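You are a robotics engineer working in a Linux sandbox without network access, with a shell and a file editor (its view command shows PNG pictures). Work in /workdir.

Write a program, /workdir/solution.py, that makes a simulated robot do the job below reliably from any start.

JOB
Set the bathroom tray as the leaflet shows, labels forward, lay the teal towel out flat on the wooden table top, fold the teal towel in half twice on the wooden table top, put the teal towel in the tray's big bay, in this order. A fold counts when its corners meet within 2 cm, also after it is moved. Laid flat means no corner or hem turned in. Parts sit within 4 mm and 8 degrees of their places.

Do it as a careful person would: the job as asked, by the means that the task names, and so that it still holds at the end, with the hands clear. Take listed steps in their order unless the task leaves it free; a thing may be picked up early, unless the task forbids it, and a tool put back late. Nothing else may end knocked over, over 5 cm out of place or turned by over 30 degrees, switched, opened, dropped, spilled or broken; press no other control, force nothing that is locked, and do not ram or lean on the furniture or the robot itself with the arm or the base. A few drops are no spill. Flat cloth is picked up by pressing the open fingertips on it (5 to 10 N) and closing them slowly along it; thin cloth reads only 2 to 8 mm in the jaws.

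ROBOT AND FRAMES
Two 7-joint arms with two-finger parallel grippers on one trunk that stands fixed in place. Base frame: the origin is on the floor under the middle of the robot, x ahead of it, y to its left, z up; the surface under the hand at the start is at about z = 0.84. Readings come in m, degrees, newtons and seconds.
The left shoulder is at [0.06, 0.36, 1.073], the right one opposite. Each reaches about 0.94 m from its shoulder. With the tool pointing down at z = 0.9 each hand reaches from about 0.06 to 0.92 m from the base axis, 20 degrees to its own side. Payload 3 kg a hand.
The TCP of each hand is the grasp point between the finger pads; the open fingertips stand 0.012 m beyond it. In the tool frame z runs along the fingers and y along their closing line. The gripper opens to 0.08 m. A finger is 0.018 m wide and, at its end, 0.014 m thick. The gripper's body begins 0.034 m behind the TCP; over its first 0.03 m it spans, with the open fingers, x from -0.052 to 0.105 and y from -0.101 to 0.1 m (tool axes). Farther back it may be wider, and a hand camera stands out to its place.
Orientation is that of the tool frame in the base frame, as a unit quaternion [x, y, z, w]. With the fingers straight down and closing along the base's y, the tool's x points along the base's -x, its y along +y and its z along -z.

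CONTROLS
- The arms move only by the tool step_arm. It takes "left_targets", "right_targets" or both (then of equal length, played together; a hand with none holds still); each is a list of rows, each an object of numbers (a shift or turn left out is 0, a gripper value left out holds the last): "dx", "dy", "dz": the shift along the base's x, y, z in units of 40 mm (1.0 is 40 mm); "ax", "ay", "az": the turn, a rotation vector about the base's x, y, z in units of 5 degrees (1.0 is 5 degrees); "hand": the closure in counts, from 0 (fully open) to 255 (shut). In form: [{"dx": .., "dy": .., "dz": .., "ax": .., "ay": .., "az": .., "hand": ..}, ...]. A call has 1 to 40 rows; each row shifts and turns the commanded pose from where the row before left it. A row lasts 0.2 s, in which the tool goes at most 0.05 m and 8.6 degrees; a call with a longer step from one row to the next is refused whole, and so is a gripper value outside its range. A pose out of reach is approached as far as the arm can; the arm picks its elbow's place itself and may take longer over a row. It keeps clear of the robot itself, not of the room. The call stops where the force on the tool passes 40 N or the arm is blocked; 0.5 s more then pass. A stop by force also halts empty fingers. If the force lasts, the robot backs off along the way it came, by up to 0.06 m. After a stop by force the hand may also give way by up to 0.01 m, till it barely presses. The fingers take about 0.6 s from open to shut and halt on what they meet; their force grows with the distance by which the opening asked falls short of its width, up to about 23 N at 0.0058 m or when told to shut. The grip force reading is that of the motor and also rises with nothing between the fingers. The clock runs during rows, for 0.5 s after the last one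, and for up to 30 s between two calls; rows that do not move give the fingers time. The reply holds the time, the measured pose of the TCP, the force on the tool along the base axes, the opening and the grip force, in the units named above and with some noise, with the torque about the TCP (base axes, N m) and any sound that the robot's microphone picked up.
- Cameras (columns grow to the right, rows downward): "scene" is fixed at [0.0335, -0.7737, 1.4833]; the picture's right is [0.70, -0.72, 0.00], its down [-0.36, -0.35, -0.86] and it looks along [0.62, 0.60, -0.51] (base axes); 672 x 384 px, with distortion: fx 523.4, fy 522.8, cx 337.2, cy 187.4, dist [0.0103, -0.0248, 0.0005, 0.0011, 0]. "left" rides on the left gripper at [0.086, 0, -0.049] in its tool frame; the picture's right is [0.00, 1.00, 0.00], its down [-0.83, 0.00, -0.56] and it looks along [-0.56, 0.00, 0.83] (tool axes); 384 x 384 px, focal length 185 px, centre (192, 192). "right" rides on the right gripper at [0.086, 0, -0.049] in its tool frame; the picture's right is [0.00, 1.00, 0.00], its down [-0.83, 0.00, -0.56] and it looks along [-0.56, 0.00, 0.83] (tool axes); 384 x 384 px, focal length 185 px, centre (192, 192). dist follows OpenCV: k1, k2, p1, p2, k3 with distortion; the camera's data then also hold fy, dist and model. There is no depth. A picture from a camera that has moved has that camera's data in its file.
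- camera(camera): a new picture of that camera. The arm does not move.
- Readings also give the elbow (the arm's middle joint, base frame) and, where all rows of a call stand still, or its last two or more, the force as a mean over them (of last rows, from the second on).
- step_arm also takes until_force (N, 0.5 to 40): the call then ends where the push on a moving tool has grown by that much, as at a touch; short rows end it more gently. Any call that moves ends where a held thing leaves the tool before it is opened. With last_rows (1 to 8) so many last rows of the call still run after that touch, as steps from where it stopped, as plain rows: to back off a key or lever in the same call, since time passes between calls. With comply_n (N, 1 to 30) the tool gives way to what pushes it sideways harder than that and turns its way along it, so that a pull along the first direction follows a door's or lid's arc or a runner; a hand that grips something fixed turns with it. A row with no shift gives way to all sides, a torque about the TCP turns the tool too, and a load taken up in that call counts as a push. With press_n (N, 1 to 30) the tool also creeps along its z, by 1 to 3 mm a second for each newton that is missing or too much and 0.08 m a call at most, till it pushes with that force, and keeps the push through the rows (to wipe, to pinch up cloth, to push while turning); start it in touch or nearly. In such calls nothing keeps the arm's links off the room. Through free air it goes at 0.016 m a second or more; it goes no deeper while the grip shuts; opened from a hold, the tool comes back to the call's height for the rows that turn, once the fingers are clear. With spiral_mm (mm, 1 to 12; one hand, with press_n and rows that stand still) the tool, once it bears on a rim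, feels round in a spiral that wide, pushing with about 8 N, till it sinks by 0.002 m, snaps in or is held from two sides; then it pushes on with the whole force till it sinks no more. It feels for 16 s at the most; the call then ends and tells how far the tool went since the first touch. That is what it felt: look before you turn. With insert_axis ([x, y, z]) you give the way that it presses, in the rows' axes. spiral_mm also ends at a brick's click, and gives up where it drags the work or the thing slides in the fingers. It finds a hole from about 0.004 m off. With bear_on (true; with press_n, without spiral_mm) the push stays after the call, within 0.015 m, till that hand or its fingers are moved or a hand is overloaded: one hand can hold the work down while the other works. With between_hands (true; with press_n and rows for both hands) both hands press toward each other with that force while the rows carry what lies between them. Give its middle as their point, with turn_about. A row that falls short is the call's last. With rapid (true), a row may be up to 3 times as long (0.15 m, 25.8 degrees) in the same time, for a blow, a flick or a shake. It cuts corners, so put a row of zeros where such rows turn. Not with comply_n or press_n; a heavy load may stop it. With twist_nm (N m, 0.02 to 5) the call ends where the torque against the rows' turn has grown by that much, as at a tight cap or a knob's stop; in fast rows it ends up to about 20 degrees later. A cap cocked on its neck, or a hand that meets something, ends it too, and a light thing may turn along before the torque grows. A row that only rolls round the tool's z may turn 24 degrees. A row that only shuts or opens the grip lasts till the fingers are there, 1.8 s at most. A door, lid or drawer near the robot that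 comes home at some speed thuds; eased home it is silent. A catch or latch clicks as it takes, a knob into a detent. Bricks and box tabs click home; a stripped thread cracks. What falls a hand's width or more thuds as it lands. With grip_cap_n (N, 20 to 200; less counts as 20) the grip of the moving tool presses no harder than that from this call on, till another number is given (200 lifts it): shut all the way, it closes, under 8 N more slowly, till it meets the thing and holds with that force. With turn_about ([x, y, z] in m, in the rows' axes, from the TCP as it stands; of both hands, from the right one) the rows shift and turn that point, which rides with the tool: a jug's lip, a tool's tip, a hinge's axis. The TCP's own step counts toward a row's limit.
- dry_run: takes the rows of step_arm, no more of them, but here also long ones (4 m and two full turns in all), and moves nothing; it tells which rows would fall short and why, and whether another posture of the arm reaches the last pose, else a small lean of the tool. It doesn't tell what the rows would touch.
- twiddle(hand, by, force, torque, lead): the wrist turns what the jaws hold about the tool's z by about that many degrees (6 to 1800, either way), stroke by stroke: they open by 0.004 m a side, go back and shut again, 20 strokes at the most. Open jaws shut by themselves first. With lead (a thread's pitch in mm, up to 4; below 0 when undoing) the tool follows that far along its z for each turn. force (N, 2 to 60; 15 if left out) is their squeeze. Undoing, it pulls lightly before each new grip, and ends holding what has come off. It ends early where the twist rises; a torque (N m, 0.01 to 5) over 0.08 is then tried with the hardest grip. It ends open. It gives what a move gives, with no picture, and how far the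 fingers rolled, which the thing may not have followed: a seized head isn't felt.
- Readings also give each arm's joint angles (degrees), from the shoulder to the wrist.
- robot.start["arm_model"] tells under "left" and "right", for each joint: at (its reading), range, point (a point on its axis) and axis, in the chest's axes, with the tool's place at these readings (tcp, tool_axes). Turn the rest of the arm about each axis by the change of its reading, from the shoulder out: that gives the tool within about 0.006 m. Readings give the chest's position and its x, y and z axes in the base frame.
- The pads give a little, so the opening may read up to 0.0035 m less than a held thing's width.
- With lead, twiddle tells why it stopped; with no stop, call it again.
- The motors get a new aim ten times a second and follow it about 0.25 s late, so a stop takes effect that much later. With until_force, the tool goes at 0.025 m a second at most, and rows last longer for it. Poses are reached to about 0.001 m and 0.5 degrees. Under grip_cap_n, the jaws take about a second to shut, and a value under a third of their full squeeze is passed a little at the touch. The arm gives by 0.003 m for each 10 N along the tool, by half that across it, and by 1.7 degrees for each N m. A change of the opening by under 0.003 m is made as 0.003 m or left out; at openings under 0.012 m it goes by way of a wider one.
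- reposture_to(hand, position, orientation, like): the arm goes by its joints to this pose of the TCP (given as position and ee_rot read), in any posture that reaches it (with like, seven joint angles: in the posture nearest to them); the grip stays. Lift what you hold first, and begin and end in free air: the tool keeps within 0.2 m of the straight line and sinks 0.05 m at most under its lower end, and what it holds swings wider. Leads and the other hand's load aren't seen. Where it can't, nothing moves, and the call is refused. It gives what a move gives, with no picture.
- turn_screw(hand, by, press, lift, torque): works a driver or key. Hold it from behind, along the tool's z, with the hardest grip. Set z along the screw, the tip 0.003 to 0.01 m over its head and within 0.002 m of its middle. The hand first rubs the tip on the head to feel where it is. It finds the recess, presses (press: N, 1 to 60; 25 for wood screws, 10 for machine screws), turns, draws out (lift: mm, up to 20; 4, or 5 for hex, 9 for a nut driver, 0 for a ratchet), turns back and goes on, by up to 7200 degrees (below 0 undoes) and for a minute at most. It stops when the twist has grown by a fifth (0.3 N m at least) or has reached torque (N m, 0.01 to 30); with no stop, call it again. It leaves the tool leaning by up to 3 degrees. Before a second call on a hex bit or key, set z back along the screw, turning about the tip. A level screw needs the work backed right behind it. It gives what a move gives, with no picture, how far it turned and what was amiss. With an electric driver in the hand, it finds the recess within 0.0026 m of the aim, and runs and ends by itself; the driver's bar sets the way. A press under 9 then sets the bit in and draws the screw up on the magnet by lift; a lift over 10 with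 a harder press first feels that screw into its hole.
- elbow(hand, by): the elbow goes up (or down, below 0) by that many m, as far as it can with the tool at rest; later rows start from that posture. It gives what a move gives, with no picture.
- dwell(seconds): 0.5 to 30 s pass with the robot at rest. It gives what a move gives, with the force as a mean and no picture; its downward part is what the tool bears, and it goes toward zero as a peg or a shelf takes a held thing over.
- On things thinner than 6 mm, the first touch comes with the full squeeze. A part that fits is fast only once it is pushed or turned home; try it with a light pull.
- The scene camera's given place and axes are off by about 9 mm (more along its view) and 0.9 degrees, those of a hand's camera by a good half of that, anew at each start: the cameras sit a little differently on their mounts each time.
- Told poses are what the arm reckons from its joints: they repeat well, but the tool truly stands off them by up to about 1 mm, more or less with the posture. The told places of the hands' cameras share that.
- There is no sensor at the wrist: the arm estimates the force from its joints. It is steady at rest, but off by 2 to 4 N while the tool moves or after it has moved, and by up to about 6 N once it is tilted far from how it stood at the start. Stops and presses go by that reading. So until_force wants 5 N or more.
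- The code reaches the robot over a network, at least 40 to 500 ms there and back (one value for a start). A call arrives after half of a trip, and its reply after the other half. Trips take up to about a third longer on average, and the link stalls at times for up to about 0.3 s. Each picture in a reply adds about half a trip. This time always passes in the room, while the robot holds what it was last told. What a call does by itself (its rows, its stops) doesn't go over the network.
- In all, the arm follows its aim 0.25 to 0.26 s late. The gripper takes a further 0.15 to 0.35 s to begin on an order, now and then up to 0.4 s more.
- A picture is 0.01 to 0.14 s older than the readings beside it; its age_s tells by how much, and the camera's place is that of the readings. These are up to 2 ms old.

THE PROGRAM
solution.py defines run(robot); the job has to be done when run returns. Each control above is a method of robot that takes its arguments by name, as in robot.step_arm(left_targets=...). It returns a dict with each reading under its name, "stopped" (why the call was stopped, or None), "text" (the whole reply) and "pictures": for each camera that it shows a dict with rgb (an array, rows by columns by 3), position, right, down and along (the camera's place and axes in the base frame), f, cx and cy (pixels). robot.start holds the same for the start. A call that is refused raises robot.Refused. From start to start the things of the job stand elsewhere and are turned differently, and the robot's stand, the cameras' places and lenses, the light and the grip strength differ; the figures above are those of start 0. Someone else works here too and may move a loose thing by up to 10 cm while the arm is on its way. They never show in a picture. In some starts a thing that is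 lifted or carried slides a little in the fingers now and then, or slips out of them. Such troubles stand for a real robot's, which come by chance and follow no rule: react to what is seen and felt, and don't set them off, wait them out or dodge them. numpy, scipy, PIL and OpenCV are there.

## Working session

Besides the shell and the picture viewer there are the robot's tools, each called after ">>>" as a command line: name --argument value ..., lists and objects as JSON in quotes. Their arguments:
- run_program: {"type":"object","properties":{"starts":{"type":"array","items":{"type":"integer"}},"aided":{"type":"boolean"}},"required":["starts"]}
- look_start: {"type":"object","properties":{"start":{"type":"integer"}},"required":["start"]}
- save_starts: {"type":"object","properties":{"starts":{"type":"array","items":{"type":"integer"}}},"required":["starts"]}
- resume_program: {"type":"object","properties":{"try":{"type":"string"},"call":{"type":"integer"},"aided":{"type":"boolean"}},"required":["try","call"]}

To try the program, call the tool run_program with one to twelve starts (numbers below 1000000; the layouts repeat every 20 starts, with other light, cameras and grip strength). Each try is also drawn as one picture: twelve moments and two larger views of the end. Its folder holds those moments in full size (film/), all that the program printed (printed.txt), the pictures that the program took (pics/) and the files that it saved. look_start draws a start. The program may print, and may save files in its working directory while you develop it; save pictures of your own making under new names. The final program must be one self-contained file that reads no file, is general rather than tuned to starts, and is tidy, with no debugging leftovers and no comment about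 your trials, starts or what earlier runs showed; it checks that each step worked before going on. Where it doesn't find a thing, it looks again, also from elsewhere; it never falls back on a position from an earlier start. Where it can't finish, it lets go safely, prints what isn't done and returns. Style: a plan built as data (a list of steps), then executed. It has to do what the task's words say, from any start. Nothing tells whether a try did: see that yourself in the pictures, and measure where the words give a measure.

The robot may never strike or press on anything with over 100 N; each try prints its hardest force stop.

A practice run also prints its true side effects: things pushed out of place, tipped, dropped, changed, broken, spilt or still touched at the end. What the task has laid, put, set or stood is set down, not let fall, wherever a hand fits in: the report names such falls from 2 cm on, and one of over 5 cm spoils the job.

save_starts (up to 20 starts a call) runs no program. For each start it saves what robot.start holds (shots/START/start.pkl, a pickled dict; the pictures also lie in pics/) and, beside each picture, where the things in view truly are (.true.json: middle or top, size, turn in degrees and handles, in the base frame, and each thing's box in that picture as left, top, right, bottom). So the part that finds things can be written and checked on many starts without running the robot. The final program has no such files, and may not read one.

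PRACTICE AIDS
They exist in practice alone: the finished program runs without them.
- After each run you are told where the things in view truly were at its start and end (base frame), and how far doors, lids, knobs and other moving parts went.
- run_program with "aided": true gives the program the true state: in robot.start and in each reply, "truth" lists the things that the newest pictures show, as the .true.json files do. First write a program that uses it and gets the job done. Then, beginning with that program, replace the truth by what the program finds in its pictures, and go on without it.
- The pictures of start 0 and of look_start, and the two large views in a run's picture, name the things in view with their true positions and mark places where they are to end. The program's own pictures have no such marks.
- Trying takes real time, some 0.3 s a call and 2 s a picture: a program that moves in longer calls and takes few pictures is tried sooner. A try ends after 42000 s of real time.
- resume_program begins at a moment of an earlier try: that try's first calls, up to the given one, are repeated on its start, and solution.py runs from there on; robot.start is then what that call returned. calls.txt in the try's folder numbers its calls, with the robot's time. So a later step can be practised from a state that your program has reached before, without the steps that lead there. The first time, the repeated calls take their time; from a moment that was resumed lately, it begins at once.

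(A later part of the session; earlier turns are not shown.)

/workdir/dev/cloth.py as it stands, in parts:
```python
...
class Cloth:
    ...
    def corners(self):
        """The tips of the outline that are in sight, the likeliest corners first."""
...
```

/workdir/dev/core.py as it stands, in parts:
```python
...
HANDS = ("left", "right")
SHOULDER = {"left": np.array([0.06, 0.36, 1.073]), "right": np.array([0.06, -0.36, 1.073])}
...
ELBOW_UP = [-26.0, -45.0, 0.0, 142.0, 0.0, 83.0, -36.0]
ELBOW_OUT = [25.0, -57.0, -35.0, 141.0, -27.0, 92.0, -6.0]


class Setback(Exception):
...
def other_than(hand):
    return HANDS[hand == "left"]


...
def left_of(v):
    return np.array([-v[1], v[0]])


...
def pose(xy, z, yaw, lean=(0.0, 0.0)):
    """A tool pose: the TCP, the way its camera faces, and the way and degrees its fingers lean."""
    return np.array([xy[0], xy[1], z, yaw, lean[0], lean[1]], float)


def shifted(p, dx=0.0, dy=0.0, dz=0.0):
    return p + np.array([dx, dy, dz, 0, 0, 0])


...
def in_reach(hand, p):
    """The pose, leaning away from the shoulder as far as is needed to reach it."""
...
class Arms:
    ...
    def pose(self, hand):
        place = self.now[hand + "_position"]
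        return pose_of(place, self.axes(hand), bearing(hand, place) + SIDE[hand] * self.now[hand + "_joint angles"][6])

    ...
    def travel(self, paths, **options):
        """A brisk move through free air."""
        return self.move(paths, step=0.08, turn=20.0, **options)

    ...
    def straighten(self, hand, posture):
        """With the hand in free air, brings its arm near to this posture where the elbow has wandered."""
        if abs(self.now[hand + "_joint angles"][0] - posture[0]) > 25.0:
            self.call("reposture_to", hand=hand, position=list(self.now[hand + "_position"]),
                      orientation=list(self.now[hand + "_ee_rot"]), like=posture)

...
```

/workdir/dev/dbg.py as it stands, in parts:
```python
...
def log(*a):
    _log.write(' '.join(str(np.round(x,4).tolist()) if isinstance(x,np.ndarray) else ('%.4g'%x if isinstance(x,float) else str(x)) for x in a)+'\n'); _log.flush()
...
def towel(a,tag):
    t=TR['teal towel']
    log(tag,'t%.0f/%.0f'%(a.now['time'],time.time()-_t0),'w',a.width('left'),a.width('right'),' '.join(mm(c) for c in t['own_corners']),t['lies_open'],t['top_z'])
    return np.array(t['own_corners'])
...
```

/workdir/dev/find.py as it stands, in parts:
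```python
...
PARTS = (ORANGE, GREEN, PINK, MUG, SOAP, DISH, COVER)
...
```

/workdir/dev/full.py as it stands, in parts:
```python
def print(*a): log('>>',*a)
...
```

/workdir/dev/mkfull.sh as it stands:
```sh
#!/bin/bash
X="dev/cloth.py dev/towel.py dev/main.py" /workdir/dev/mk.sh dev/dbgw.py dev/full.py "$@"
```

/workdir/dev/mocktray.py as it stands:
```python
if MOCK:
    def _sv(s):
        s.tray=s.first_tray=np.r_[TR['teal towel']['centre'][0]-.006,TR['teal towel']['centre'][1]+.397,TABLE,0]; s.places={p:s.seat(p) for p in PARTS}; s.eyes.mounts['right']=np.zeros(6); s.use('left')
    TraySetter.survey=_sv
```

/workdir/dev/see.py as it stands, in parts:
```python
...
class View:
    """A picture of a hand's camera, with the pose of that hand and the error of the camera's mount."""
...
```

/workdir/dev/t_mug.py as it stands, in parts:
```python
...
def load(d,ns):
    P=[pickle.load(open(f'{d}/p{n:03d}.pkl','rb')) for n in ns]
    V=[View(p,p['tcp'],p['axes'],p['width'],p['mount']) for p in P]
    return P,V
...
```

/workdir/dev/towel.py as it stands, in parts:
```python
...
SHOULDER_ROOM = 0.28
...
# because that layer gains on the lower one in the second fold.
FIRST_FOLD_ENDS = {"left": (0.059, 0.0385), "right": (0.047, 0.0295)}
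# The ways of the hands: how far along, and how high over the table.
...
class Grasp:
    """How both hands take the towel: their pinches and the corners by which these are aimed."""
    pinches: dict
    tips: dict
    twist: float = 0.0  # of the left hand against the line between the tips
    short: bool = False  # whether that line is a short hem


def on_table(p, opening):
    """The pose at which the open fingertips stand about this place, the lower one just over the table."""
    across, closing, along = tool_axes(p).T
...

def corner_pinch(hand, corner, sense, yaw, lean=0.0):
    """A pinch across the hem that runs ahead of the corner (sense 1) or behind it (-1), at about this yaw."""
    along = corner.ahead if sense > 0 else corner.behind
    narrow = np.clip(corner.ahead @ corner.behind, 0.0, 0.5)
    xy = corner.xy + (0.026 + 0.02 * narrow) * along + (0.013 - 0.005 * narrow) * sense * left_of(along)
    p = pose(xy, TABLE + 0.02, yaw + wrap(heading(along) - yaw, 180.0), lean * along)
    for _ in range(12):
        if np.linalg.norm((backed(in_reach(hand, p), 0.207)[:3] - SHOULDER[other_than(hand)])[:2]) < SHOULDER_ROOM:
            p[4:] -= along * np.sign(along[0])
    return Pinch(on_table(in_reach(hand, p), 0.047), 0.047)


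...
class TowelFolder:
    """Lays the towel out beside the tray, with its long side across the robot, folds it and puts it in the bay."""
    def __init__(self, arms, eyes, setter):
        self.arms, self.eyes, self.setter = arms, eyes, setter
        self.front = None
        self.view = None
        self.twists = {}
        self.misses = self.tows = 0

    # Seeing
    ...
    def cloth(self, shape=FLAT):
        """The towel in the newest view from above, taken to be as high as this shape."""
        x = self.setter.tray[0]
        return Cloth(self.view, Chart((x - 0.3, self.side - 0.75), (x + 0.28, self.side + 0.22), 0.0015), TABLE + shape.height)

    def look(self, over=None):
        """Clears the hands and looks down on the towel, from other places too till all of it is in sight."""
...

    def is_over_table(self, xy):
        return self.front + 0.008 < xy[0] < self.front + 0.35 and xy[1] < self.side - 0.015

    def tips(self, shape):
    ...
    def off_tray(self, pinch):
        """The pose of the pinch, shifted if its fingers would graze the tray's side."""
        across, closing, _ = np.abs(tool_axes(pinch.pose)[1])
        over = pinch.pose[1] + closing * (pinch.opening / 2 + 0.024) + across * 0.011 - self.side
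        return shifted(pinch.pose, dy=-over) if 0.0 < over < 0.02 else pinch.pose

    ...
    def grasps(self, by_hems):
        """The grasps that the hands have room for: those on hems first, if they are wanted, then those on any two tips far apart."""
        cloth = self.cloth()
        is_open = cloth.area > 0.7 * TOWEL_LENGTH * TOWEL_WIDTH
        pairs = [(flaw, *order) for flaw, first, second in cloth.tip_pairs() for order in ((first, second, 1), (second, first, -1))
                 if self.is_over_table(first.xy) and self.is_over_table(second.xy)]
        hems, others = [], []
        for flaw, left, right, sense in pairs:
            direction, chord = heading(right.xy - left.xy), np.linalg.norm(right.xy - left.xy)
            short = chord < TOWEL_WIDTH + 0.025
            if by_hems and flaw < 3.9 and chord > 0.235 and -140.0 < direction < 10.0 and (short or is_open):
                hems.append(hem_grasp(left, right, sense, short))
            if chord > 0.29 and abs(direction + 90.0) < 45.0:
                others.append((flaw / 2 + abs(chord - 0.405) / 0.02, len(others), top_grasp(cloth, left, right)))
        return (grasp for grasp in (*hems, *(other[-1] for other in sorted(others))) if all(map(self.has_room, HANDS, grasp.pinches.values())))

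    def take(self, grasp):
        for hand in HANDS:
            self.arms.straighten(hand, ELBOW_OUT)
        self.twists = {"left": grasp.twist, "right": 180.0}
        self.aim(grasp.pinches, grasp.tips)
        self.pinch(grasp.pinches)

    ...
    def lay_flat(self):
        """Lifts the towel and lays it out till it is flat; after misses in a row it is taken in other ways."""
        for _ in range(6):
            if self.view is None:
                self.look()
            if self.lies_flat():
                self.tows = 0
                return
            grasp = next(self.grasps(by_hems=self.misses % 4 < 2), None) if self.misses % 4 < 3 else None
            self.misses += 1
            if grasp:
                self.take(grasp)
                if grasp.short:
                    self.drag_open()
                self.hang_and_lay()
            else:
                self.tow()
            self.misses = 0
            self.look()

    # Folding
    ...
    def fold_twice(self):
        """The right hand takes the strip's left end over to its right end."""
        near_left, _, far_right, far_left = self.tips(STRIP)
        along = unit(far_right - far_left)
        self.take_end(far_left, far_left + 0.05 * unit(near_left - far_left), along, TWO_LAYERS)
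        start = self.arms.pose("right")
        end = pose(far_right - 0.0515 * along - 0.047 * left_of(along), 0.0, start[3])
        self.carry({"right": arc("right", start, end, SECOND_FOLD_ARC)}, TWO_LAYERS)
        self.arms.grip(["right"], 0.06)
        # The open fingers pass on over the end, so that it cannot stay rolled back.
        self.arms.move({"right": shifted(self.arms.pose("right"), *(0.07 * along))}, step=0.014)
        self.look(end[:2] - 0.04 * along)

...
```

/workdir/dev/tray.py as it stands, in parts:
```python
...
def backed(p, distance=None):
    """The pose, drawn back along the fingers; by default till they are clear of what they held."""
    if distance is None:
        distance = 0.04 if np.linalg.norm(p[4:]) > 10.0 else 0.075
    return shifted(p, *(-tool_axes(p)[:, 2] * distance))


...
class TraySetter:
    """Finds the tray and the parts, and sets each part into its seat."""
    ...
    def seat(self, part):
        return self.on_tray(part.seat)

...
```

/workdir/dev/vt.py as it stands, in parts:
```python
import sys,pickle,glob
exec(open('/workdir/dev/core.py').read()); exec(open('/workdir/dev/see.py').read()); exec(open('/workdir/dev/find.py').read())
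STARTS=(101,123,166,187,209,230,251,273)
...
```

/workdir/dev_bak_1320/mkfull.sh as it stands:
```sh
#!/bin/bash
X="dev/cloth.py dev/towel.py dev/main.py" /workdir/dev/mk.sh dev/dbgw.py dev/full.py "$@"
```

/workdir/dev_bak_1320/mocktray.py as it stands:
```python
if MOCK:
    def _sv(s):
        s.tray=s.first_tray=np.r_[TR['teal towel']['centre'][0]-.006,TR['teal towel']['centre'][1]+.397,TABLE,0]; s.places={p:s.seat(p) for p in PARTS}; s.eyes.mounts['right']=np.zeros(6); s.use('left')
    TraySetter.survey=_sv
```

```bash
cd /workdir; cat dev/tray.py | sed -n 330,570p; sed -n 1,30p dev/t_mug.py; ls dev; cat dev/tv.py
```

```text
        """A transfer of the part to a spot in or beside the bay where it is clear of the first need, and of the others if it can be."""
        others = [part_block(other, there) for other, there in self.places.items() if other is not part]
        spots = []
        for x, y in itertools.product(np.linspace(-0.09, 0.09, 7), (-0.19, *np.linspace(-0.10, 0.01, 5))):
            spot = self.on_tray((x, y, TRAY_FLOOR * (y > -0.15), part.seat[3]))
            rooms = [min(clearance(hold.sweep, [part_block(part, spot)]) for hold in (need.take, need.put)) for need in needs]
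            elbow_room = clearance(placed(solid((part.outline, 0.01), (part.outline / 3, 0.01)), spot), others)
            if all(room >= 0.012 for room in rooms[:1]) and elbow_room >= 0.008:
                cost = 2.0 * sum(room < 0.012 for room in rooms) + 2.5 * (y < -0.15) - 80 * elbow_room
                spots.append((cost + 4 * np.linalg.norm(spot[:2] - self.places[part][:2]), x, y, spot))
        hands = sorted(HANDS, key=lambda hand: hand != self.busy)
        pitches, count = (RIGHTING_PITCHES, 10) if is_askew(self.places[part]) else ((0,), 6)
        options = [(cost + transfer.cost, k, transfer) for k, (cost, _, _, spot) in enumerate(sorted(spots)[:count])
                   if (transfer := self.plan(part, spot, hands, pitches, any_turn=True))]
        return min(options)[2] if options else None

    def lay_out(self, part):
        """A transfer of a tall part that has tipped to the open table, where it lies with room to be stood up, or None."""
        others, options = self.blocks([part]), []
        for x, angle in itertools.product((-0.05, 0.0, 0.05) if part.is_tall else (), (0.0, 180.0)):
            foot = np.r_[(x, -0.205) + part.height / 2 * towards(angle), part.size[0] / 2, angle]
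            goal = np.r_[self.on_tray(foot), 90.0 * towards(self.tray[3] + angle)]
            if clearance(np.vstack(part.solids(goal)), others) >= 0.012:
                options.append(self.plan(part, goal, HANDS, (-90, -70, 70, 90), any_turn=True))
        return min(filter(None, options), key=lambda option: option.cost, default=None)

    def slide(self, part):
        """A slide under shut fingertips that frees a flat or tipped part from beside a wall, or None."""
        place, options, blocks = self.places[part], [], self.blocks([part])
        if part.is_tall and not is_askew(place):
            return None
        hand = min(HANDS, key=lambda hand: hand != self.busy)
        body = placed(solid(*((part.outline, z) for z in np.linspace(0.002, min(part.height, 0.075), 5))), place)
        rise = part.size[0] / 2 if part.is_tall else part.top - part.height / 2
        under_tips = np.r_[placed(np.array([[0.0, 0.0, part.height / 2]]), place)[0] + (0.0, 0.0, rise - part.top), place[3]]
        takes = self.holds(hand, part, under_tips, 0, range(0, 360, 30), on_top=True)
        for distance, angle in itertools.product((0.015, 0.03, 0.045), range(0, 360, 45)):
            shift = np.r_[distance * towards(self.tray[3] + angle), 0.0, 0.0]
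            if clearance(body + shift[:3] / 2, blocks) < 0.001 or clearance(body + shift[:3], blocks) < 0.002:
                continue
            goal = np.r_[place[:4] + shift, place[4:]] if part.is_tall else np.r_[place[:2] + shift[:2], self.ground(place), place[3]]
            gain = min((grip.burden + 20 * distance for pitch in ((-90, 90) if part.is_tall else (0,))
                        for grip in self.holds(hand, part, goal, pitch, part.offsets(180 if part.is_tall else 45)).values()),
                       default=30.0 - 100 * distance)
            for offset, put in self.holds(hand, part, under_tips + shift, 0, takes, on_top=True).items():
                options.append(Transfer(hand, part, goal, takes[offset], put, takes[offset].burden + put.burden + gain, slides=True))
        return min(options, key=lambda option: option.cost, default=None)

    def unblocked(self, transfer, later):
        """The transfer, or the one that first takes out of its way what is in it; None if that cannot be done."""
        for _ in range(3):
            if transfer is None or not transfer.blockers:
                return transfer
            blocker = transfer.blockers[0]
            transfer = self.aside(blocker, [transfer, *later]) or self.slide(blocker)
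        return None

    def next_transfer(self, part):
        """What to move next so that the part gets into its seat: what has tipped, the part itself, or what is in the way."""
        tipped = [other for other in PARTS if is_askew(self.places[other])]
        later = [transfer for other in (DISH, SOAP)
                 if not (other in (part, *tipped) or self.is_seated(other)) and (transfer := self.onward(other))]
        part, means = (tipped[0], (self.aside, self.lay_out, self.slide)) if tipped else (part, (self.onward, self.aside, self.slide))
        for plan in means:
            if transfer := self.unblocked(plan(part), later):
                return transfer
        raise Setback(f"no grip on the {part.name} was found")

    def way(self, transfer, take, put):
        """The poses by which the part, held at the first pose, comes to just over the second, or None."""
        part, place = transfer.part, self.places[transfer.part]
        start, over = (shifted(p, *(placed(np.array([[0.0, 0.0, part.sink * self.is_on_strip(at)]]), at)[0] - at[:3] + (0.0, 0.0, CARRY_GAP)))
                       for p, at in ((take, place), (put, transfer.goal)))
        if self.is_on_strip(place) and self.is_on_strip(transfer.goal):
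            return [start, over]
        load = placed(solid(*((part.outline[::2], z) for z in (0.0, min(part.height, 0.07)))), place) - take[:3]
        stops = np.array([self.on_tray((x, y, 0.0, 0.0))[:2] for x in np.linspace(-0.135, 0.135, 7) for y in (0.08, 0.02, -0.045, -0.11)])
        points, blocks = np.vstack([hand_points(part.held), load @ tool_axes(take)]), self.blocks([part])
        if is_askew(place):
            load, blocks = None, [*blocks, block(self.on_tray((0.0, 0.0, -0.1, 0.0)), (2.0, 2.0, 0.1 + TRAY_FLOOR))]
        way = route(transfer.hand, start, shifted(over, dz=0.004), points, blocks, load, stops)
        return way and [start, *way, over]

    # Doing

    def approach(self, wanted):
        """Brings a hand over what is to be moved next and makes sure of its place from there."""
        transfer, surveyed = self.next_transfer(wanted), False
        for _ in range(6):
            hand, part = transfer.hand, transfer.part
            if hand not in self.eyes.mounts:
                self.view_tray(hand)
            self.use(hand)
            self.go(hand, backed(transfer.take.pose), part.opening)
            if is_askew(self.places[part]):
                return transfer
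            lost = not (self.confirm(hand, part) or surveyed)
            if lost:
                surveyed = True
                self.survey()
            before, transfer = transfer, self.next_transfer(wanted)
            change = transfer.take.pose - before.take.pose
            if not lost and (transfer.hand, transfer.part) == (hand, part) and np.linalg.norm(change[:3]) < 0.012 and np.abs(change[3:]).max() < 35:
                return transfer
        raise Setback(f"the place of the {wanted.name} stays in doubt")

    def take(self, transfer):
        hand, part, at = transfer.hand, transfer.part, transfer.take.pose
        self.arms.move({hand: [backed(at, 0.04), backed(at, 0.028)]}, step=0.03)
        if self.arms.touch({hand: at}, 8):
            raise Setback(f"the fingers met something at the {part.name}")
        self.arms.grip([hand], [(part.opening + 2 * part.held) / 3, 0.0])
        if abs(self.arms.width(hand) - part.held) > 0.005:
            raise Setback(f"the {part.name} is not in the fingers")

    def carry(self, transfer):
        """Takes the part to just over its goal and returns the pose at which it will stand there."""
        hand, part, held_at = transfer.hand, transfer.part, self.arms.pose(transfer.hand)
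        error = held_at - transfer.take.pose
        put = shifted(transfer.put.pose, *(error[:2] @ towards(held_at[3]) * towards(transfer.put.pose[3])), error[2])
        way = self.way(transfer, held_at, put)
        if way is None:
            raise Setback(f"the {part.name} has no free way")
        self.way_back = [held_at, *way]
        self.arms.move({hand: way}, step=0.03, rest=1)
        self.arms.check(hand, way[-1])
        return put

    def tap(self, hand, at):
        """Lowers the shut fingertips till they touch, and tells how high over the pose that was."""
        self.arms.grip([hand], 0.0)
        self.arms.move({hand: shifted(at, dz=0.016)}, step=0.03)
        self.arms.touch({hand: shifted(at, dz=-0.005)}, 6)
        return self.arms.pose(hand)[2] - at[2]

    def withdraw(self, transfer):
        self.arms.move({transfer.hand: backed(transfer.put.pose)}, step=0.03)
        self.arms.grip([transfer.hand], transfer.part.opening)

    def drag(self, transfer):
        """Slides the part along under the shut fingertips."""
        hand, at = transfer.hand, transfer.take.pose
        self.tap(hand, at)
        self.arms.move({hand: self.arms.pose(hand) + transfer.put.pose - at}, step=0.005, press_n=6)
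        self.places[transfer.part] = transfer.goal
        self.withdraw(transfer)

    def is_home(self, transfer):
        """Feels whether the dish, just set down, sits in its shallow pocket and not with one side on the rim."""
        height = self.tap(transfer.hand, shifted(transfer.put.pose, dz=DISH.top + FINGERTIP - DISH.grip))
        self.withdraw(transfer)
        return height < 0.0025

    def lower(self, hand, put, start):
        """Lowers the part from so high over the pose till it touches, and tells how high that was."""
        here = self.arms.pose(hand)
        self.arms.move({hand: [shifted(here, dz=put[2] + start - here[2]), shifted(put, dz=start)]}, step=0.012)
        self.arms.touch({hand: shifted(put, dz=-0.002)}, 6)
        return self.arms.pose(hand)[2] - put[2]

    def set_down(self, transfer, put):
        """Sets the part down. Where it meets the rim of its seat, it is tried a little to each side in turn."""
        hand, part = transfer.hand, transfer.part
        sink = part.sink * self.is_on_strip(transfer.goal)
        heights, nudges = [self.lower(hand, put, sink + CARRY_GAP)], iter(0.0014 * NUDGES if part is DISH else 0.0022 * NUDGES[:18])
        start = heights[0] + 0.004 + sink * (sink < 0.015)
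        while sink and min(heights) > 0.6 * sink and np.ptp(heights) < 0.6 * sink:
            nudge = next(nudges, None)
            if nudge is None:
                raise Setback(f"the {part.name} does not go into its place")
            heights.append(self.lower(hand, shifted(put, *nudge), start))
        if heights[-1] > heights[0] and self.lower(hand, put, start) > heights[-1] - 0.6 * sink:
            raise Setback(f"the {part.name} has slid in the fingers")
        self.arms.grip([hand], [part.held + 0.004, part.opening])
        self.places[part], self.way_back = transfer.goal, []
        self.arms.move({hand: backed(self.arms.pose(hand))}, step=0.03, rest=1)

    def inspect(self, hand, part):
        """Tells whether the part is found where it was set down."""
        place, views = self.places[part], []
        if part.kind != "bottle" or not self.is_on_strip(place):
            return self.confirm(hand, part)
        self.use("left")
        for yaw, z in sorted(LABEL_VIEWS, key=lambda view: abs(view[0] - self.arms.pose("left")[3])):
            yaw += self.tray[3]
            self.go("left", in_reach("left", pose(place[:2] - 0.05 * towards(yaw), z, yaw)), 0.08)
            views.append(self.eyes.look("left"))
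        return self.locate(views, part, place)

    def let_go(self):
        """After a setback: puts back what the hand still holds and draws the hand clear."""
        hand, way, self.way_back = self.busy, self.way_back, []
        if way and self.arms.width(hand) > 0.015:
            nearest = np.argmin([self.arms.miss(hand, p)[0] for p in way[1:]]) + 1
            self.arms.move({hand: way[nearest:0:-1]}, step=0.02)
            self.arms.touch({hand: way[0]}, 6)
        self.arms.grip([hand], min(max(self.arms.width(hand) + 0.012, 0.036), 0.08))
        if self.arms.pose(hand)[2] < 0.99:
            self.arms.move({hand: backed(self.arms.pose(hand))}, step=0.02, rest=1)

    def recover(self):
        self.let_go()
        self.survey()

    def set(self, part):
        """Sets the part into its seat."""
        home = True
        for _ in range(8):
            if home and self.is_seated(part, closely=True):
                return
            transfer = self.approach(part)
            all_upright = not self.unsure
            self.unsure.add(transfer.part)
            if transfer.slides:
                self.drag(transfer)
            else:
                self.take(transfer)
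                self.set_down(transfer, self.carry(transfer))
            if transfer.part is DISH and self.is_seated(DISH):
                home = self.is_home(transfer)
            if all_upright and self.inspect(transfer.hand, transfer.part):
                self.unsure.clear()
            else:
                self.survey()

    def check(self, parts):
        """Looks the tray over, sets again what has left its seat and parks the hands."""
        self.survey()
        for part in parts:
            if not self.is_seated(part):
                self.set(part)
        if "right" not in self.eyes.mounts:
            self.view_tray("right")
        self.park()
        self.checked = all(map(self.is_seated, parts))
import sys,pickle,glob
src=''.join(open(f'dev/{n}.py').read() for n in ('core','see','find','room','tray'))
exec(src)
NM=dict(zip(PARTS,['shampoo refill','shower gel refill','body lotion refill','tooth mug','lemon soap','china soap dish','mug cover']))
def load(d,ns):
    P=[pickle.load(open(f'{d}/p{n:03d}.pkl','rb')) for n in ns]
    V=[View(p,p['tcp'],p['axes'],p['width'],p['mount']) for p in P]
    return P,V
if __name__=='__main__':
  for d in sys.argv[1:]:
    P,V=load(d,(1,2,3,4))
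    s=TraySetter(None,None)
    tray=spot_tray(V[0]); s.tray,mount,met=fit_tray(V,tray,np.zeros(6)); s.first_tray=s.tray
    for part in PARTS[:3]: s.search(V,part,None)
    part=MUG
    chart, hidden = Chart(s.tray[:2] + (-0.19, -0.42), s.tray[:2] + (0.26, 0.2), 0.002), s.hidden(V, part)
    sp=spot_part(V, part, chart, TABLE + 0.003, hidden)
    t=P[-1]['truth'][NM[part]]['centre']
    print(d,met,t)
    for like,sh,pl,h in s.fits(V,part,sp,0.012): print('  ',round(like,2),round(sh,2),np.round(pl,4))
    ims=[np.nan_to_num(v.colour('blue')) for v in V]; ims2=[np.nan_to_num(part.colour_in(v)) for v in V]
    cv2.imwrite('v/m_%s.png'%d[-3:],np.vstack([np.hstack(ims),np.hstack(ims2)])*255)
cloth.py
core.py
crop.py
dbg.py
dbgt.py
dbgw.py
e1.py
e10.py
e11.py
e12.py
e13.py
e14.py
e15.py
e16.py
e17.py
e18.py
e19.py
e2.py
e20.py
e21.py
e22.py
e23.py
e24.py
e25.py
e26.py
e27.py
e28.py
e29.py
e3.py
e30.py
e31.py
e32.py
e33.py
e4.py
e5.py
e6.py
e7.py
e8.py
e9.py
find.py
fit_held.py
full.py
last.sh
lg.sh
lib0.py
main.py
mk.sh
mkfull.sh
mock.py
mocktray.py
multi.sh
pv.py
rect.py
room.py
see.py
show.py
st.py
st1.py
t_askew.py
t_c1.py
t_cornerA.py
t_dish.py
t_heap.py
t_held.py
t_home.py
t_label.py
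t_label2.py
t_like.py
t_loc.py
t_mug.py
t_ov.py
t_pairs.py
t_plan.py
t_surv.py
t_survey.py
t_tip.py
tl.sh
towel.py
tq.sh
tray.py
ts.sh
tv.py
tw0.py
var.py
vt.py
"""tv.py half cols run:start:n,n[@x,y] ... -> v/a.png: top-down crops round the towel with the true corners"""
import sys,pickle,cv2,numpy as np
half=float(sys.argv[1]); N=440; ims=[]
for a in sys.argv[3:]:
    r,s,ns=a.split(':')
    for n in ns.split(','):
        import glob
        p=pickle.load(open(glob.glob('/workdir/runs/0%s_*start%s*/p%03d.pkl'%(r,s,int(n)))[0],'rb')); t=p['truth']['teal towel']; C=np.array(t['own_corners']); c=np.array(t['centre'][:2])
        from scipy.spatial.transform import Rotation as R
        A=np.array([p['right'],p['down'],p['along']]).T; o=np.array(p['position'])+A@p['mount'][:3]; A=A@R.from_rotvec(p['mount'][3:]).as_matrix()
        g=np.linspace(half,-half,N); P=np.stack([*np.meshgrid(c[0]+g,c[1]+g,indexing='ij'),np.full((N,N),.855)],-1); L=(P-o)@A; uv=np.float32(191.5+p['f']*L[...,:2]/L[...,2:])
        im=cv2.remap(p['rgb'][:,:,::-1].copy(),uv[...,0],uv[...,1],cv2.INTER_CUBIC); im=np.uint8(np.clip(im*1.25,0,255))
        for k,q in zip(('0','1','A','B'),C):
            q=o+(q-o)*(.855-o[2])/(q[2]-o[2]); u=tuple(int(x) for x in ((half-(q[:2]-c))/2/half*N)[::-1]); cv2.circle(im,u,2,(0,0,255),-1); cv2.putText(im,k,(u[0]+3,u[1]-3),0,.4,(0,0,255),1)
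        cv2.putText(im,'%s p%s'%(s,n),(3,12),0,.45,(0,255,255),1); ims.append(im)
c=int(sys.argv[2]); ims+=[0*ims[0]]*(-len(ims)%c); cv2.imwrite('/workdir/v/a.png',np.vstack([np.hstack(ims[i:i+c]) for i in range(0,len(ims),c)]))
```

```bash
cd /workdir; cp -r dev dev_bak_1515; python3 - <<'E'
import re
p='dev/towel.py'; s=open(p).read()
def rep(a,b):
    global s
    assert s.count(a)==1,(s.count(a),a); s=s.replace(a,b)
rep('{"left": (0.059, 0.0385), "right": (0.047, 0.0295)}','{"left": (0.061, 0.0385), "right": (0.048, 0.0335)}')
rep('far_right - 0.0515 * along - 0.047 * left_of(along)','far_right - 0.047 * along - 0.051 * left_of(along)')
rep('''def corner_pinch(hand''','''def crowds(hand, p):
    """Whether the wrist comes close to the other arm's shoulder at this pose."""
    return np.linalg.norm((backed(p, 0.207)[:3] - SHOULDER[other_than(hand)])[:2]) < SHOULDER_ROOM


def corner_pinch(hand''')
rep('''        if np.linalg.norm((backed(in_reach(hand, p), 0.207)[:3] - SHOULDER[other_than(hand)])[:2]) < SHOULDER_ROOM:
''','''        if crowds(hand, in_reach(hand, p)):
''')
rep('''        self.twists = {"left": grasp.twist, "right": 180.0}
''','''        if crowds("left", grasp.pinches["left"].pose):
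            self.arms.travel({"right": in_reach("right", shifted(grasp.pinches["right"].pose, dz=0.17))}, rest=1)
            self.arms.straighten("right", ELBOW_WIDE)
        self.twists = {"left": grasp.twist, "right": 180.0}
''')
rep('''    short: bool = False  # whether that line is a short hem
''','''    short: bool = False  # whether that line is a short hem

    def is_like(self, other):
        return other is not None and all(np.linalg.norm(self.pinches[hand].pose[:2] - other.pinches[hand].pose[:2]) < 0.06 for hand in HANDS)
''')
rep('''        self.twists = {}
''','''        self.twists = {}
        self.last_grasp = None
''')
rep('''            grasp = next(self.grasps(by_hems=self.misses % 4 < 2), None) if self.misses % 4 < 3 else None
''','''            grasps = self.grasps(by_hems=self.misses % 4 < 2) if self.misses % 4 < 3 else ()
            grasp = next((grasp for grasp in grasps if not grasp.is_like(self.last_grasp)), None)
''')
rep('''            self.misses = 0
            self.look()
''','''            self.misses, self.last_grasp = 0, grasp
            self.look()
''')
rep('''till it is flat; after misses in a row it is taken in other ways."""''','''till it is flat. After misses in a row, or a grasp that did not help, it is taken in other ways."""''')
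rep('''    def is_over_table(self, xy):
        return self.front + 0.008 < xy[0] < self.front + 0.35 and xy[1] < self.side - 0.015
''','''    def is_over_table(self, xy, margin=0.015):
        """Whether the place is on the table's bare front part, at least the margin away from the tray."""
        return self.front + 0.008 < xy[0] < self.front + 0.35 and xy[1] < self.side - margin
''')
rep('if self.is_over_table(first.xy) and self.is_over_table(second.xy)]','if self.is_over_table(first.xy, -0.01) and self.is_over_table(second.xy, -0.01)]')
open(p,'w').write(s)
p='dev/core.py'; s=open(p).read()
rep('''ELBOW_OUT = [25.0, -57.0, -35.0, 141.0, -27.0, 92.0, -6.0]
''','''ELBOW_OUT = [25.0, -57.0, -35.0, 141.0, -27.0, 92.0, -6.0]
ELBOW_WIDE = [25.0, -15.0, -55.0, 132.0, -10.0, 57.0, -150.0]
''')
open(p,'w').write(s)
E
cat dev/t_pairs.py | head -40; grep -E '^tray ' runs/057_start1056/log.txt | head -3; python3 dev/tv.py .3 3 57:1056:58,60,62,66,68,70
```

```text
import sys,re,glob,pickle
src=''.join(open('/workdir/dev/%s.py'%n).read() for n in 'core see find room tray cloth towel'.split()); exec(src)
mm=lambda c:'('+' '.join('%d'%round(1000*x) for x in c)+')'
for d in sorted(sum([glob.glob('/workdir/runs/0%s*'%a) for a in sys.argv[1:]],[])):
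    L=open(d+'/log.txt').read().split('\n'); 
    for i,l in enumerate(L):
        if ' look t' in l and 'quad' in L[i+1]:
            n=int(l.split()[0][1:]); p=pickle.load(open(d+'/p%03d.pkl'%n,'rb')); v=View(p,p['tcp'],p['axes'],p['width'],p['mount'])
            front,side=[float(x) for x in re.findall(r'front ([-\d.]+) side ([-\d.]+)',L[i+1])[0]]; x=front+.182
            c=Cloth(v,Chart((x-.3,side-.75),(x+.28,side+.22),.0015),TABLE+.004)
            if c.middle[1]>side-.03: continue
            P=[(f,a,b) for f,a,b in c.tip_pairs() if f<5.5 and np.linalg.norm(a.xy-b.xy)>.17][:3]
            print(d.split('/')[-1],n,'area %.0f'%(c.area*1e4),l.split()[-1],*['f%.1f c%.0f b%.0f'%(f,1e3*np.linalg.norm(a.xy-b.xy),1e3*((b.index-a.index)%len(c.outline)*.002-np.linalg.norm(a.xy-b.xy))) for f,a,b in P])
tray left [0.4539, -0.0401, 0.84, 0.0338] [0.0001, 0.0055, -0.0083, 0.0002, -0.0048, 0.0008]
tray right [0.4546, -0.0423, 0.84, 0.1876] [0.0003, 0.003, -0.0067, -0.0076, -0.0067, -0.0005]
tray left [0.4546, -0.0423, 0.84, 0.1876] [0.0001, 0.0055, -0.0083, 0.0002, -0.0048, 0.0008]
```

View /workdir/v/a.png

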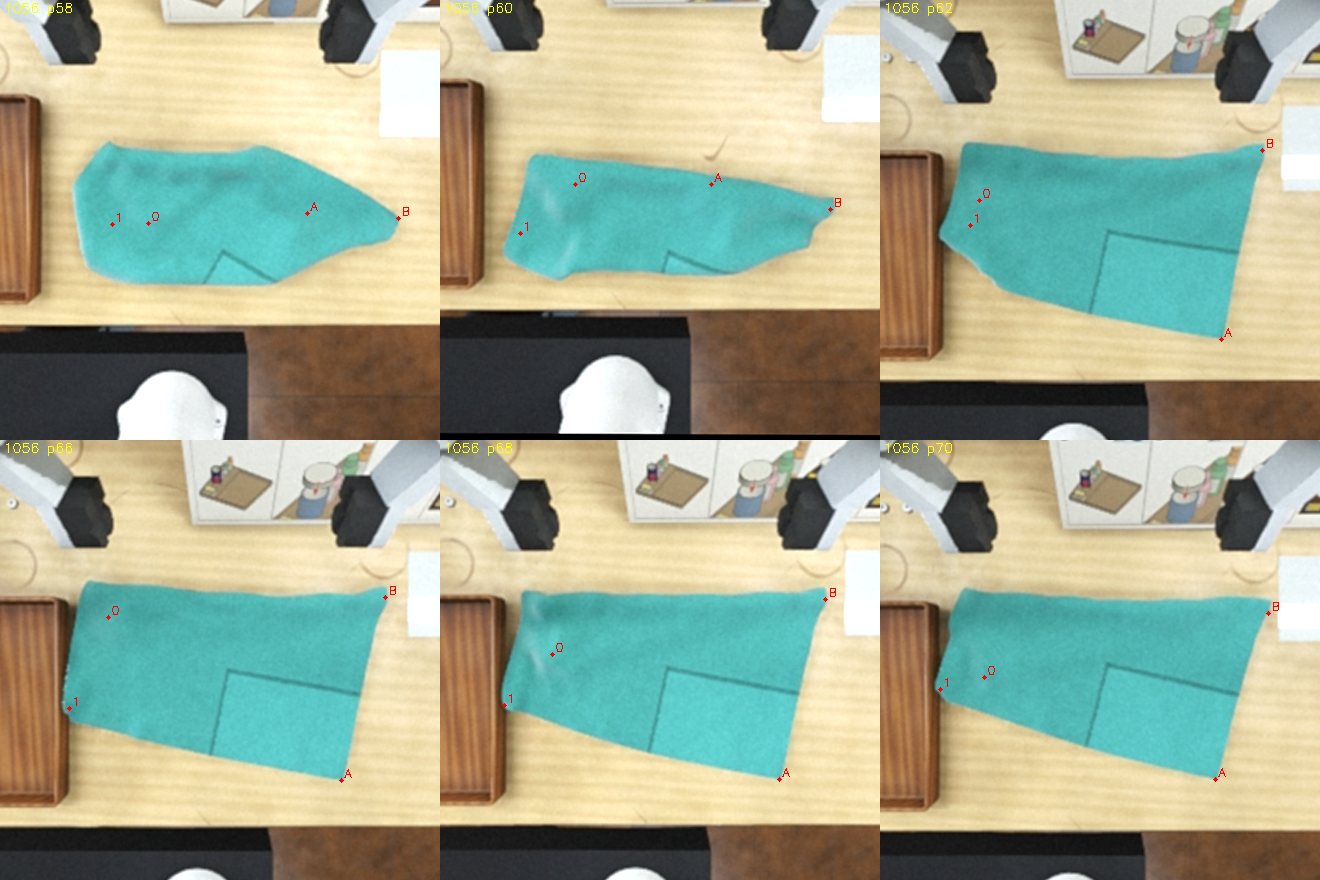

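```bash
cd /workdir; cat > dev/t_rec.py <<'E'
import sys,re,glob,pickle
src=''.join(open('/workdir/dev/%s.py'%n).read() for n in 'core see find room tray cloth towel'.split()); exec(src)
mm=lambda c:'('+' '.join('%d'%round(1000*x) for x in c)+')'
def setup(d,n):
    L=open(d+'/log.txt').read()
    tray=np.array(eval(re.findall(r'^tray \w+ (\[[^\]]*\])',L,re.M)[-1])); front=float(re.findall(r'front ([-\d.]+) side',L)[0])
    T=TraySetter(None,None); T.tray=T.first_tray=tray; T.places={p:T.seat(p) for p in PARTS}
    W=TowelFolder(None,None,T); W.front=front
    p=pickle.load(open(d+'/p%03d.pkl'%n,'rb')); W.view=View(p,p['tcp'],p['axes'],p['width'],p['mount'])
    return W,p
if __name__=='__main__':
  d=glob.glob('/workdir/runs/0%s_start%s'%tuple(sys.argv[1:3]))[0]
  for n in sys.argv[3:]:
    W,p=setup(d,int(n)); print(n,*[mm(c[:2]) for c in p['truth']['teal towel']['own_corners']],'| tips',*[mm(c.xy)+'%.1f'%c.flaw for c in W.cloth().corners()])
    for g in W.grasps(True): print('    ','top' if g.pinches['left'].doubt else 'short' if g.short else 'long',*[np.round(W.off_tray(t)*[1e3,1e3,1e3,1,1,1]).astype(int) for t in g.pinches.values()],crowds('left',g.pinches['left'].pose))
E
python3 dev/t_rec.py 57 1056 55 58 60 62 66 68 70 73
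```

```text
55 (541 -348) (467 -422) (289 -402) (469 -599) | tips (468 -601)0.6 (373 -390)0.8 (287 -402)1.5 (569 -445)2.3 (549 -335)3.1
     short [ 306 -429  857  -76    3  -11] [ 456 -578  857  147  -15   10] True
58 (416 -343) (415 -293) (430 -566) (423 -694) | tips (529 -281)1.6 (417 -704)2.1
     top [ 495 -293  855 -105    0    0] [ 417 -660  855   75    0    0] False
60 (449 -320) (381 -243) (449 -511) (415 -678) | tips (492 -257)1.0 (352 -217)1.1 (425 -700)3.4
     top [ 461 -281  855  -99    0    0] [ 414 -659  855   81    0    0] False
     top [ 365 -252  855  -81    0    0] [ 414 -659  855   99    0    0] False
62 (527 -244) (492 -231) (332 -583) (597 -640) | tips (333 -585)0.4 (609 -222)0.8 (478 -183)1.0 (609 -648)2.2
     long [ 473 -228  855 -126    0    0] [ 350 -561  855   81    0    0] False
     long [ 593 -245  858  -96    3   -4] [ 591 -616  855  103    0    0] False
     top [ 488 -219  855 -110    0    0] [ 366 -561  855   70    0    0] False
     top [ 578 -246  856  -90    1   -2] [ 581 -617  855   90    0    0] False
     top [ 578 -246  856 -127    1   -2] [ 366 -561  855   53    0    0] False
     top [ 488 -219  855  -74    0    0] [ 581 -617  855  106    0    0] False
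66 (567 -248) (440 -193) (338 -576) (596 -637) | tips (340 -577)0.4 (618 -217)1.0 (423 -189)1.7 (615 -648)2.7
     long [ 431 -217  855 -100    0    0] [ 357 -554  855   81    0    0] False
     top [ 447 -216  855 -102    0    0] [ 374 -554  855   78    0    0] False
     top [ 587 -237  856  -90    1   -1] [ 587 -617  855   90    0    0] False
     top [ 587 -237  856 -128    1   -1] [ 374 -554  855   52    0    0] False
     top [ 447 -218  855  -67    0    0] [ 587 -617  855  113    0    0] False
68 (514 -257) (443 -193) (338 -577) (591 -641) | tips (339 -578)0.4 (603 -215)1.1 (439 -184)1.4 (611 -652)2.7
     long [ 447 -212  855 -100    0    0] [ 356 -555  855   80    0    0] False
     top [ 464 -216  855 -104    0    0] [ 372 -555  855   76    0    0] False
     top [ 570 -242  855  -89    0    0] [ 584 -617  855   91    0    0] False
     top [ 570 -242  855 -126    0    0] [ 372 -555  855   54    0    0] False
     top [ 464 -216  855  -70    0    0] [ 584 -617  855  110    0    0] False
70 (489 -255) (473 -193) (346 -580) (580 -655) | tips (347 -582)0.4 (614 -226)1.1 (598 -661)1.3 (465 -184)1.5
     long [ 468 -217  855 -110    0    0] [ 366 -559  855   78    0    0] False
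     long [ 596 -249  858  -99    4   -5] [ 590 -627  855   85    0    0] False
     top [ 483 -218  855 -106    0    0] [ 381 -560  855   74    0    0] False
     top [ 581 -243  856  -92    1   -2] [ 576 -623  855   88    0    0] False
     top [ 581 -243  856 -127    1   -2] [ 381 -560  855   53    0    0] False
     top [ 483 -218  855  -74    0    0] [ 576 -623  855  106    0    0] False
73 (491 -250) (472 -214) (347 -588) (587 -649) | tips (348 -589)0.4 (601 -213)0.7 (469 -182)1.3 (603 -654)1.7
     long [ 466 -225  855 -122    0    0] [ 365 -566  855   81    0    0] False
     long [ 586 -238  856  -94    1   -2] [ 594 -619  855   87    0    0] False
     top [ 482 -218  855 -106    0    0] [ 381 -566  855   74    0    0] False
     top [ 570 -237  855  -90    0    0] [ 582 -617  855   90    0    0] False
     top [ 570 -237  855 -124    0    0] [ 381 -566  855   56    0    0] False
     top [ 482 -218  855  -74    0    0] [ 582 -617  855  106    0    0] False
```

```bash
cd /workdir; dev/mkfull.sh dev/mocktray.py; timeout 550 python3 dev/mock.py 716 | tail -12 | cut -c1-200; dev/mkfull.sh
```

```text
2236 solution.py
mock ok, sim time 100
2232 solution.py
```

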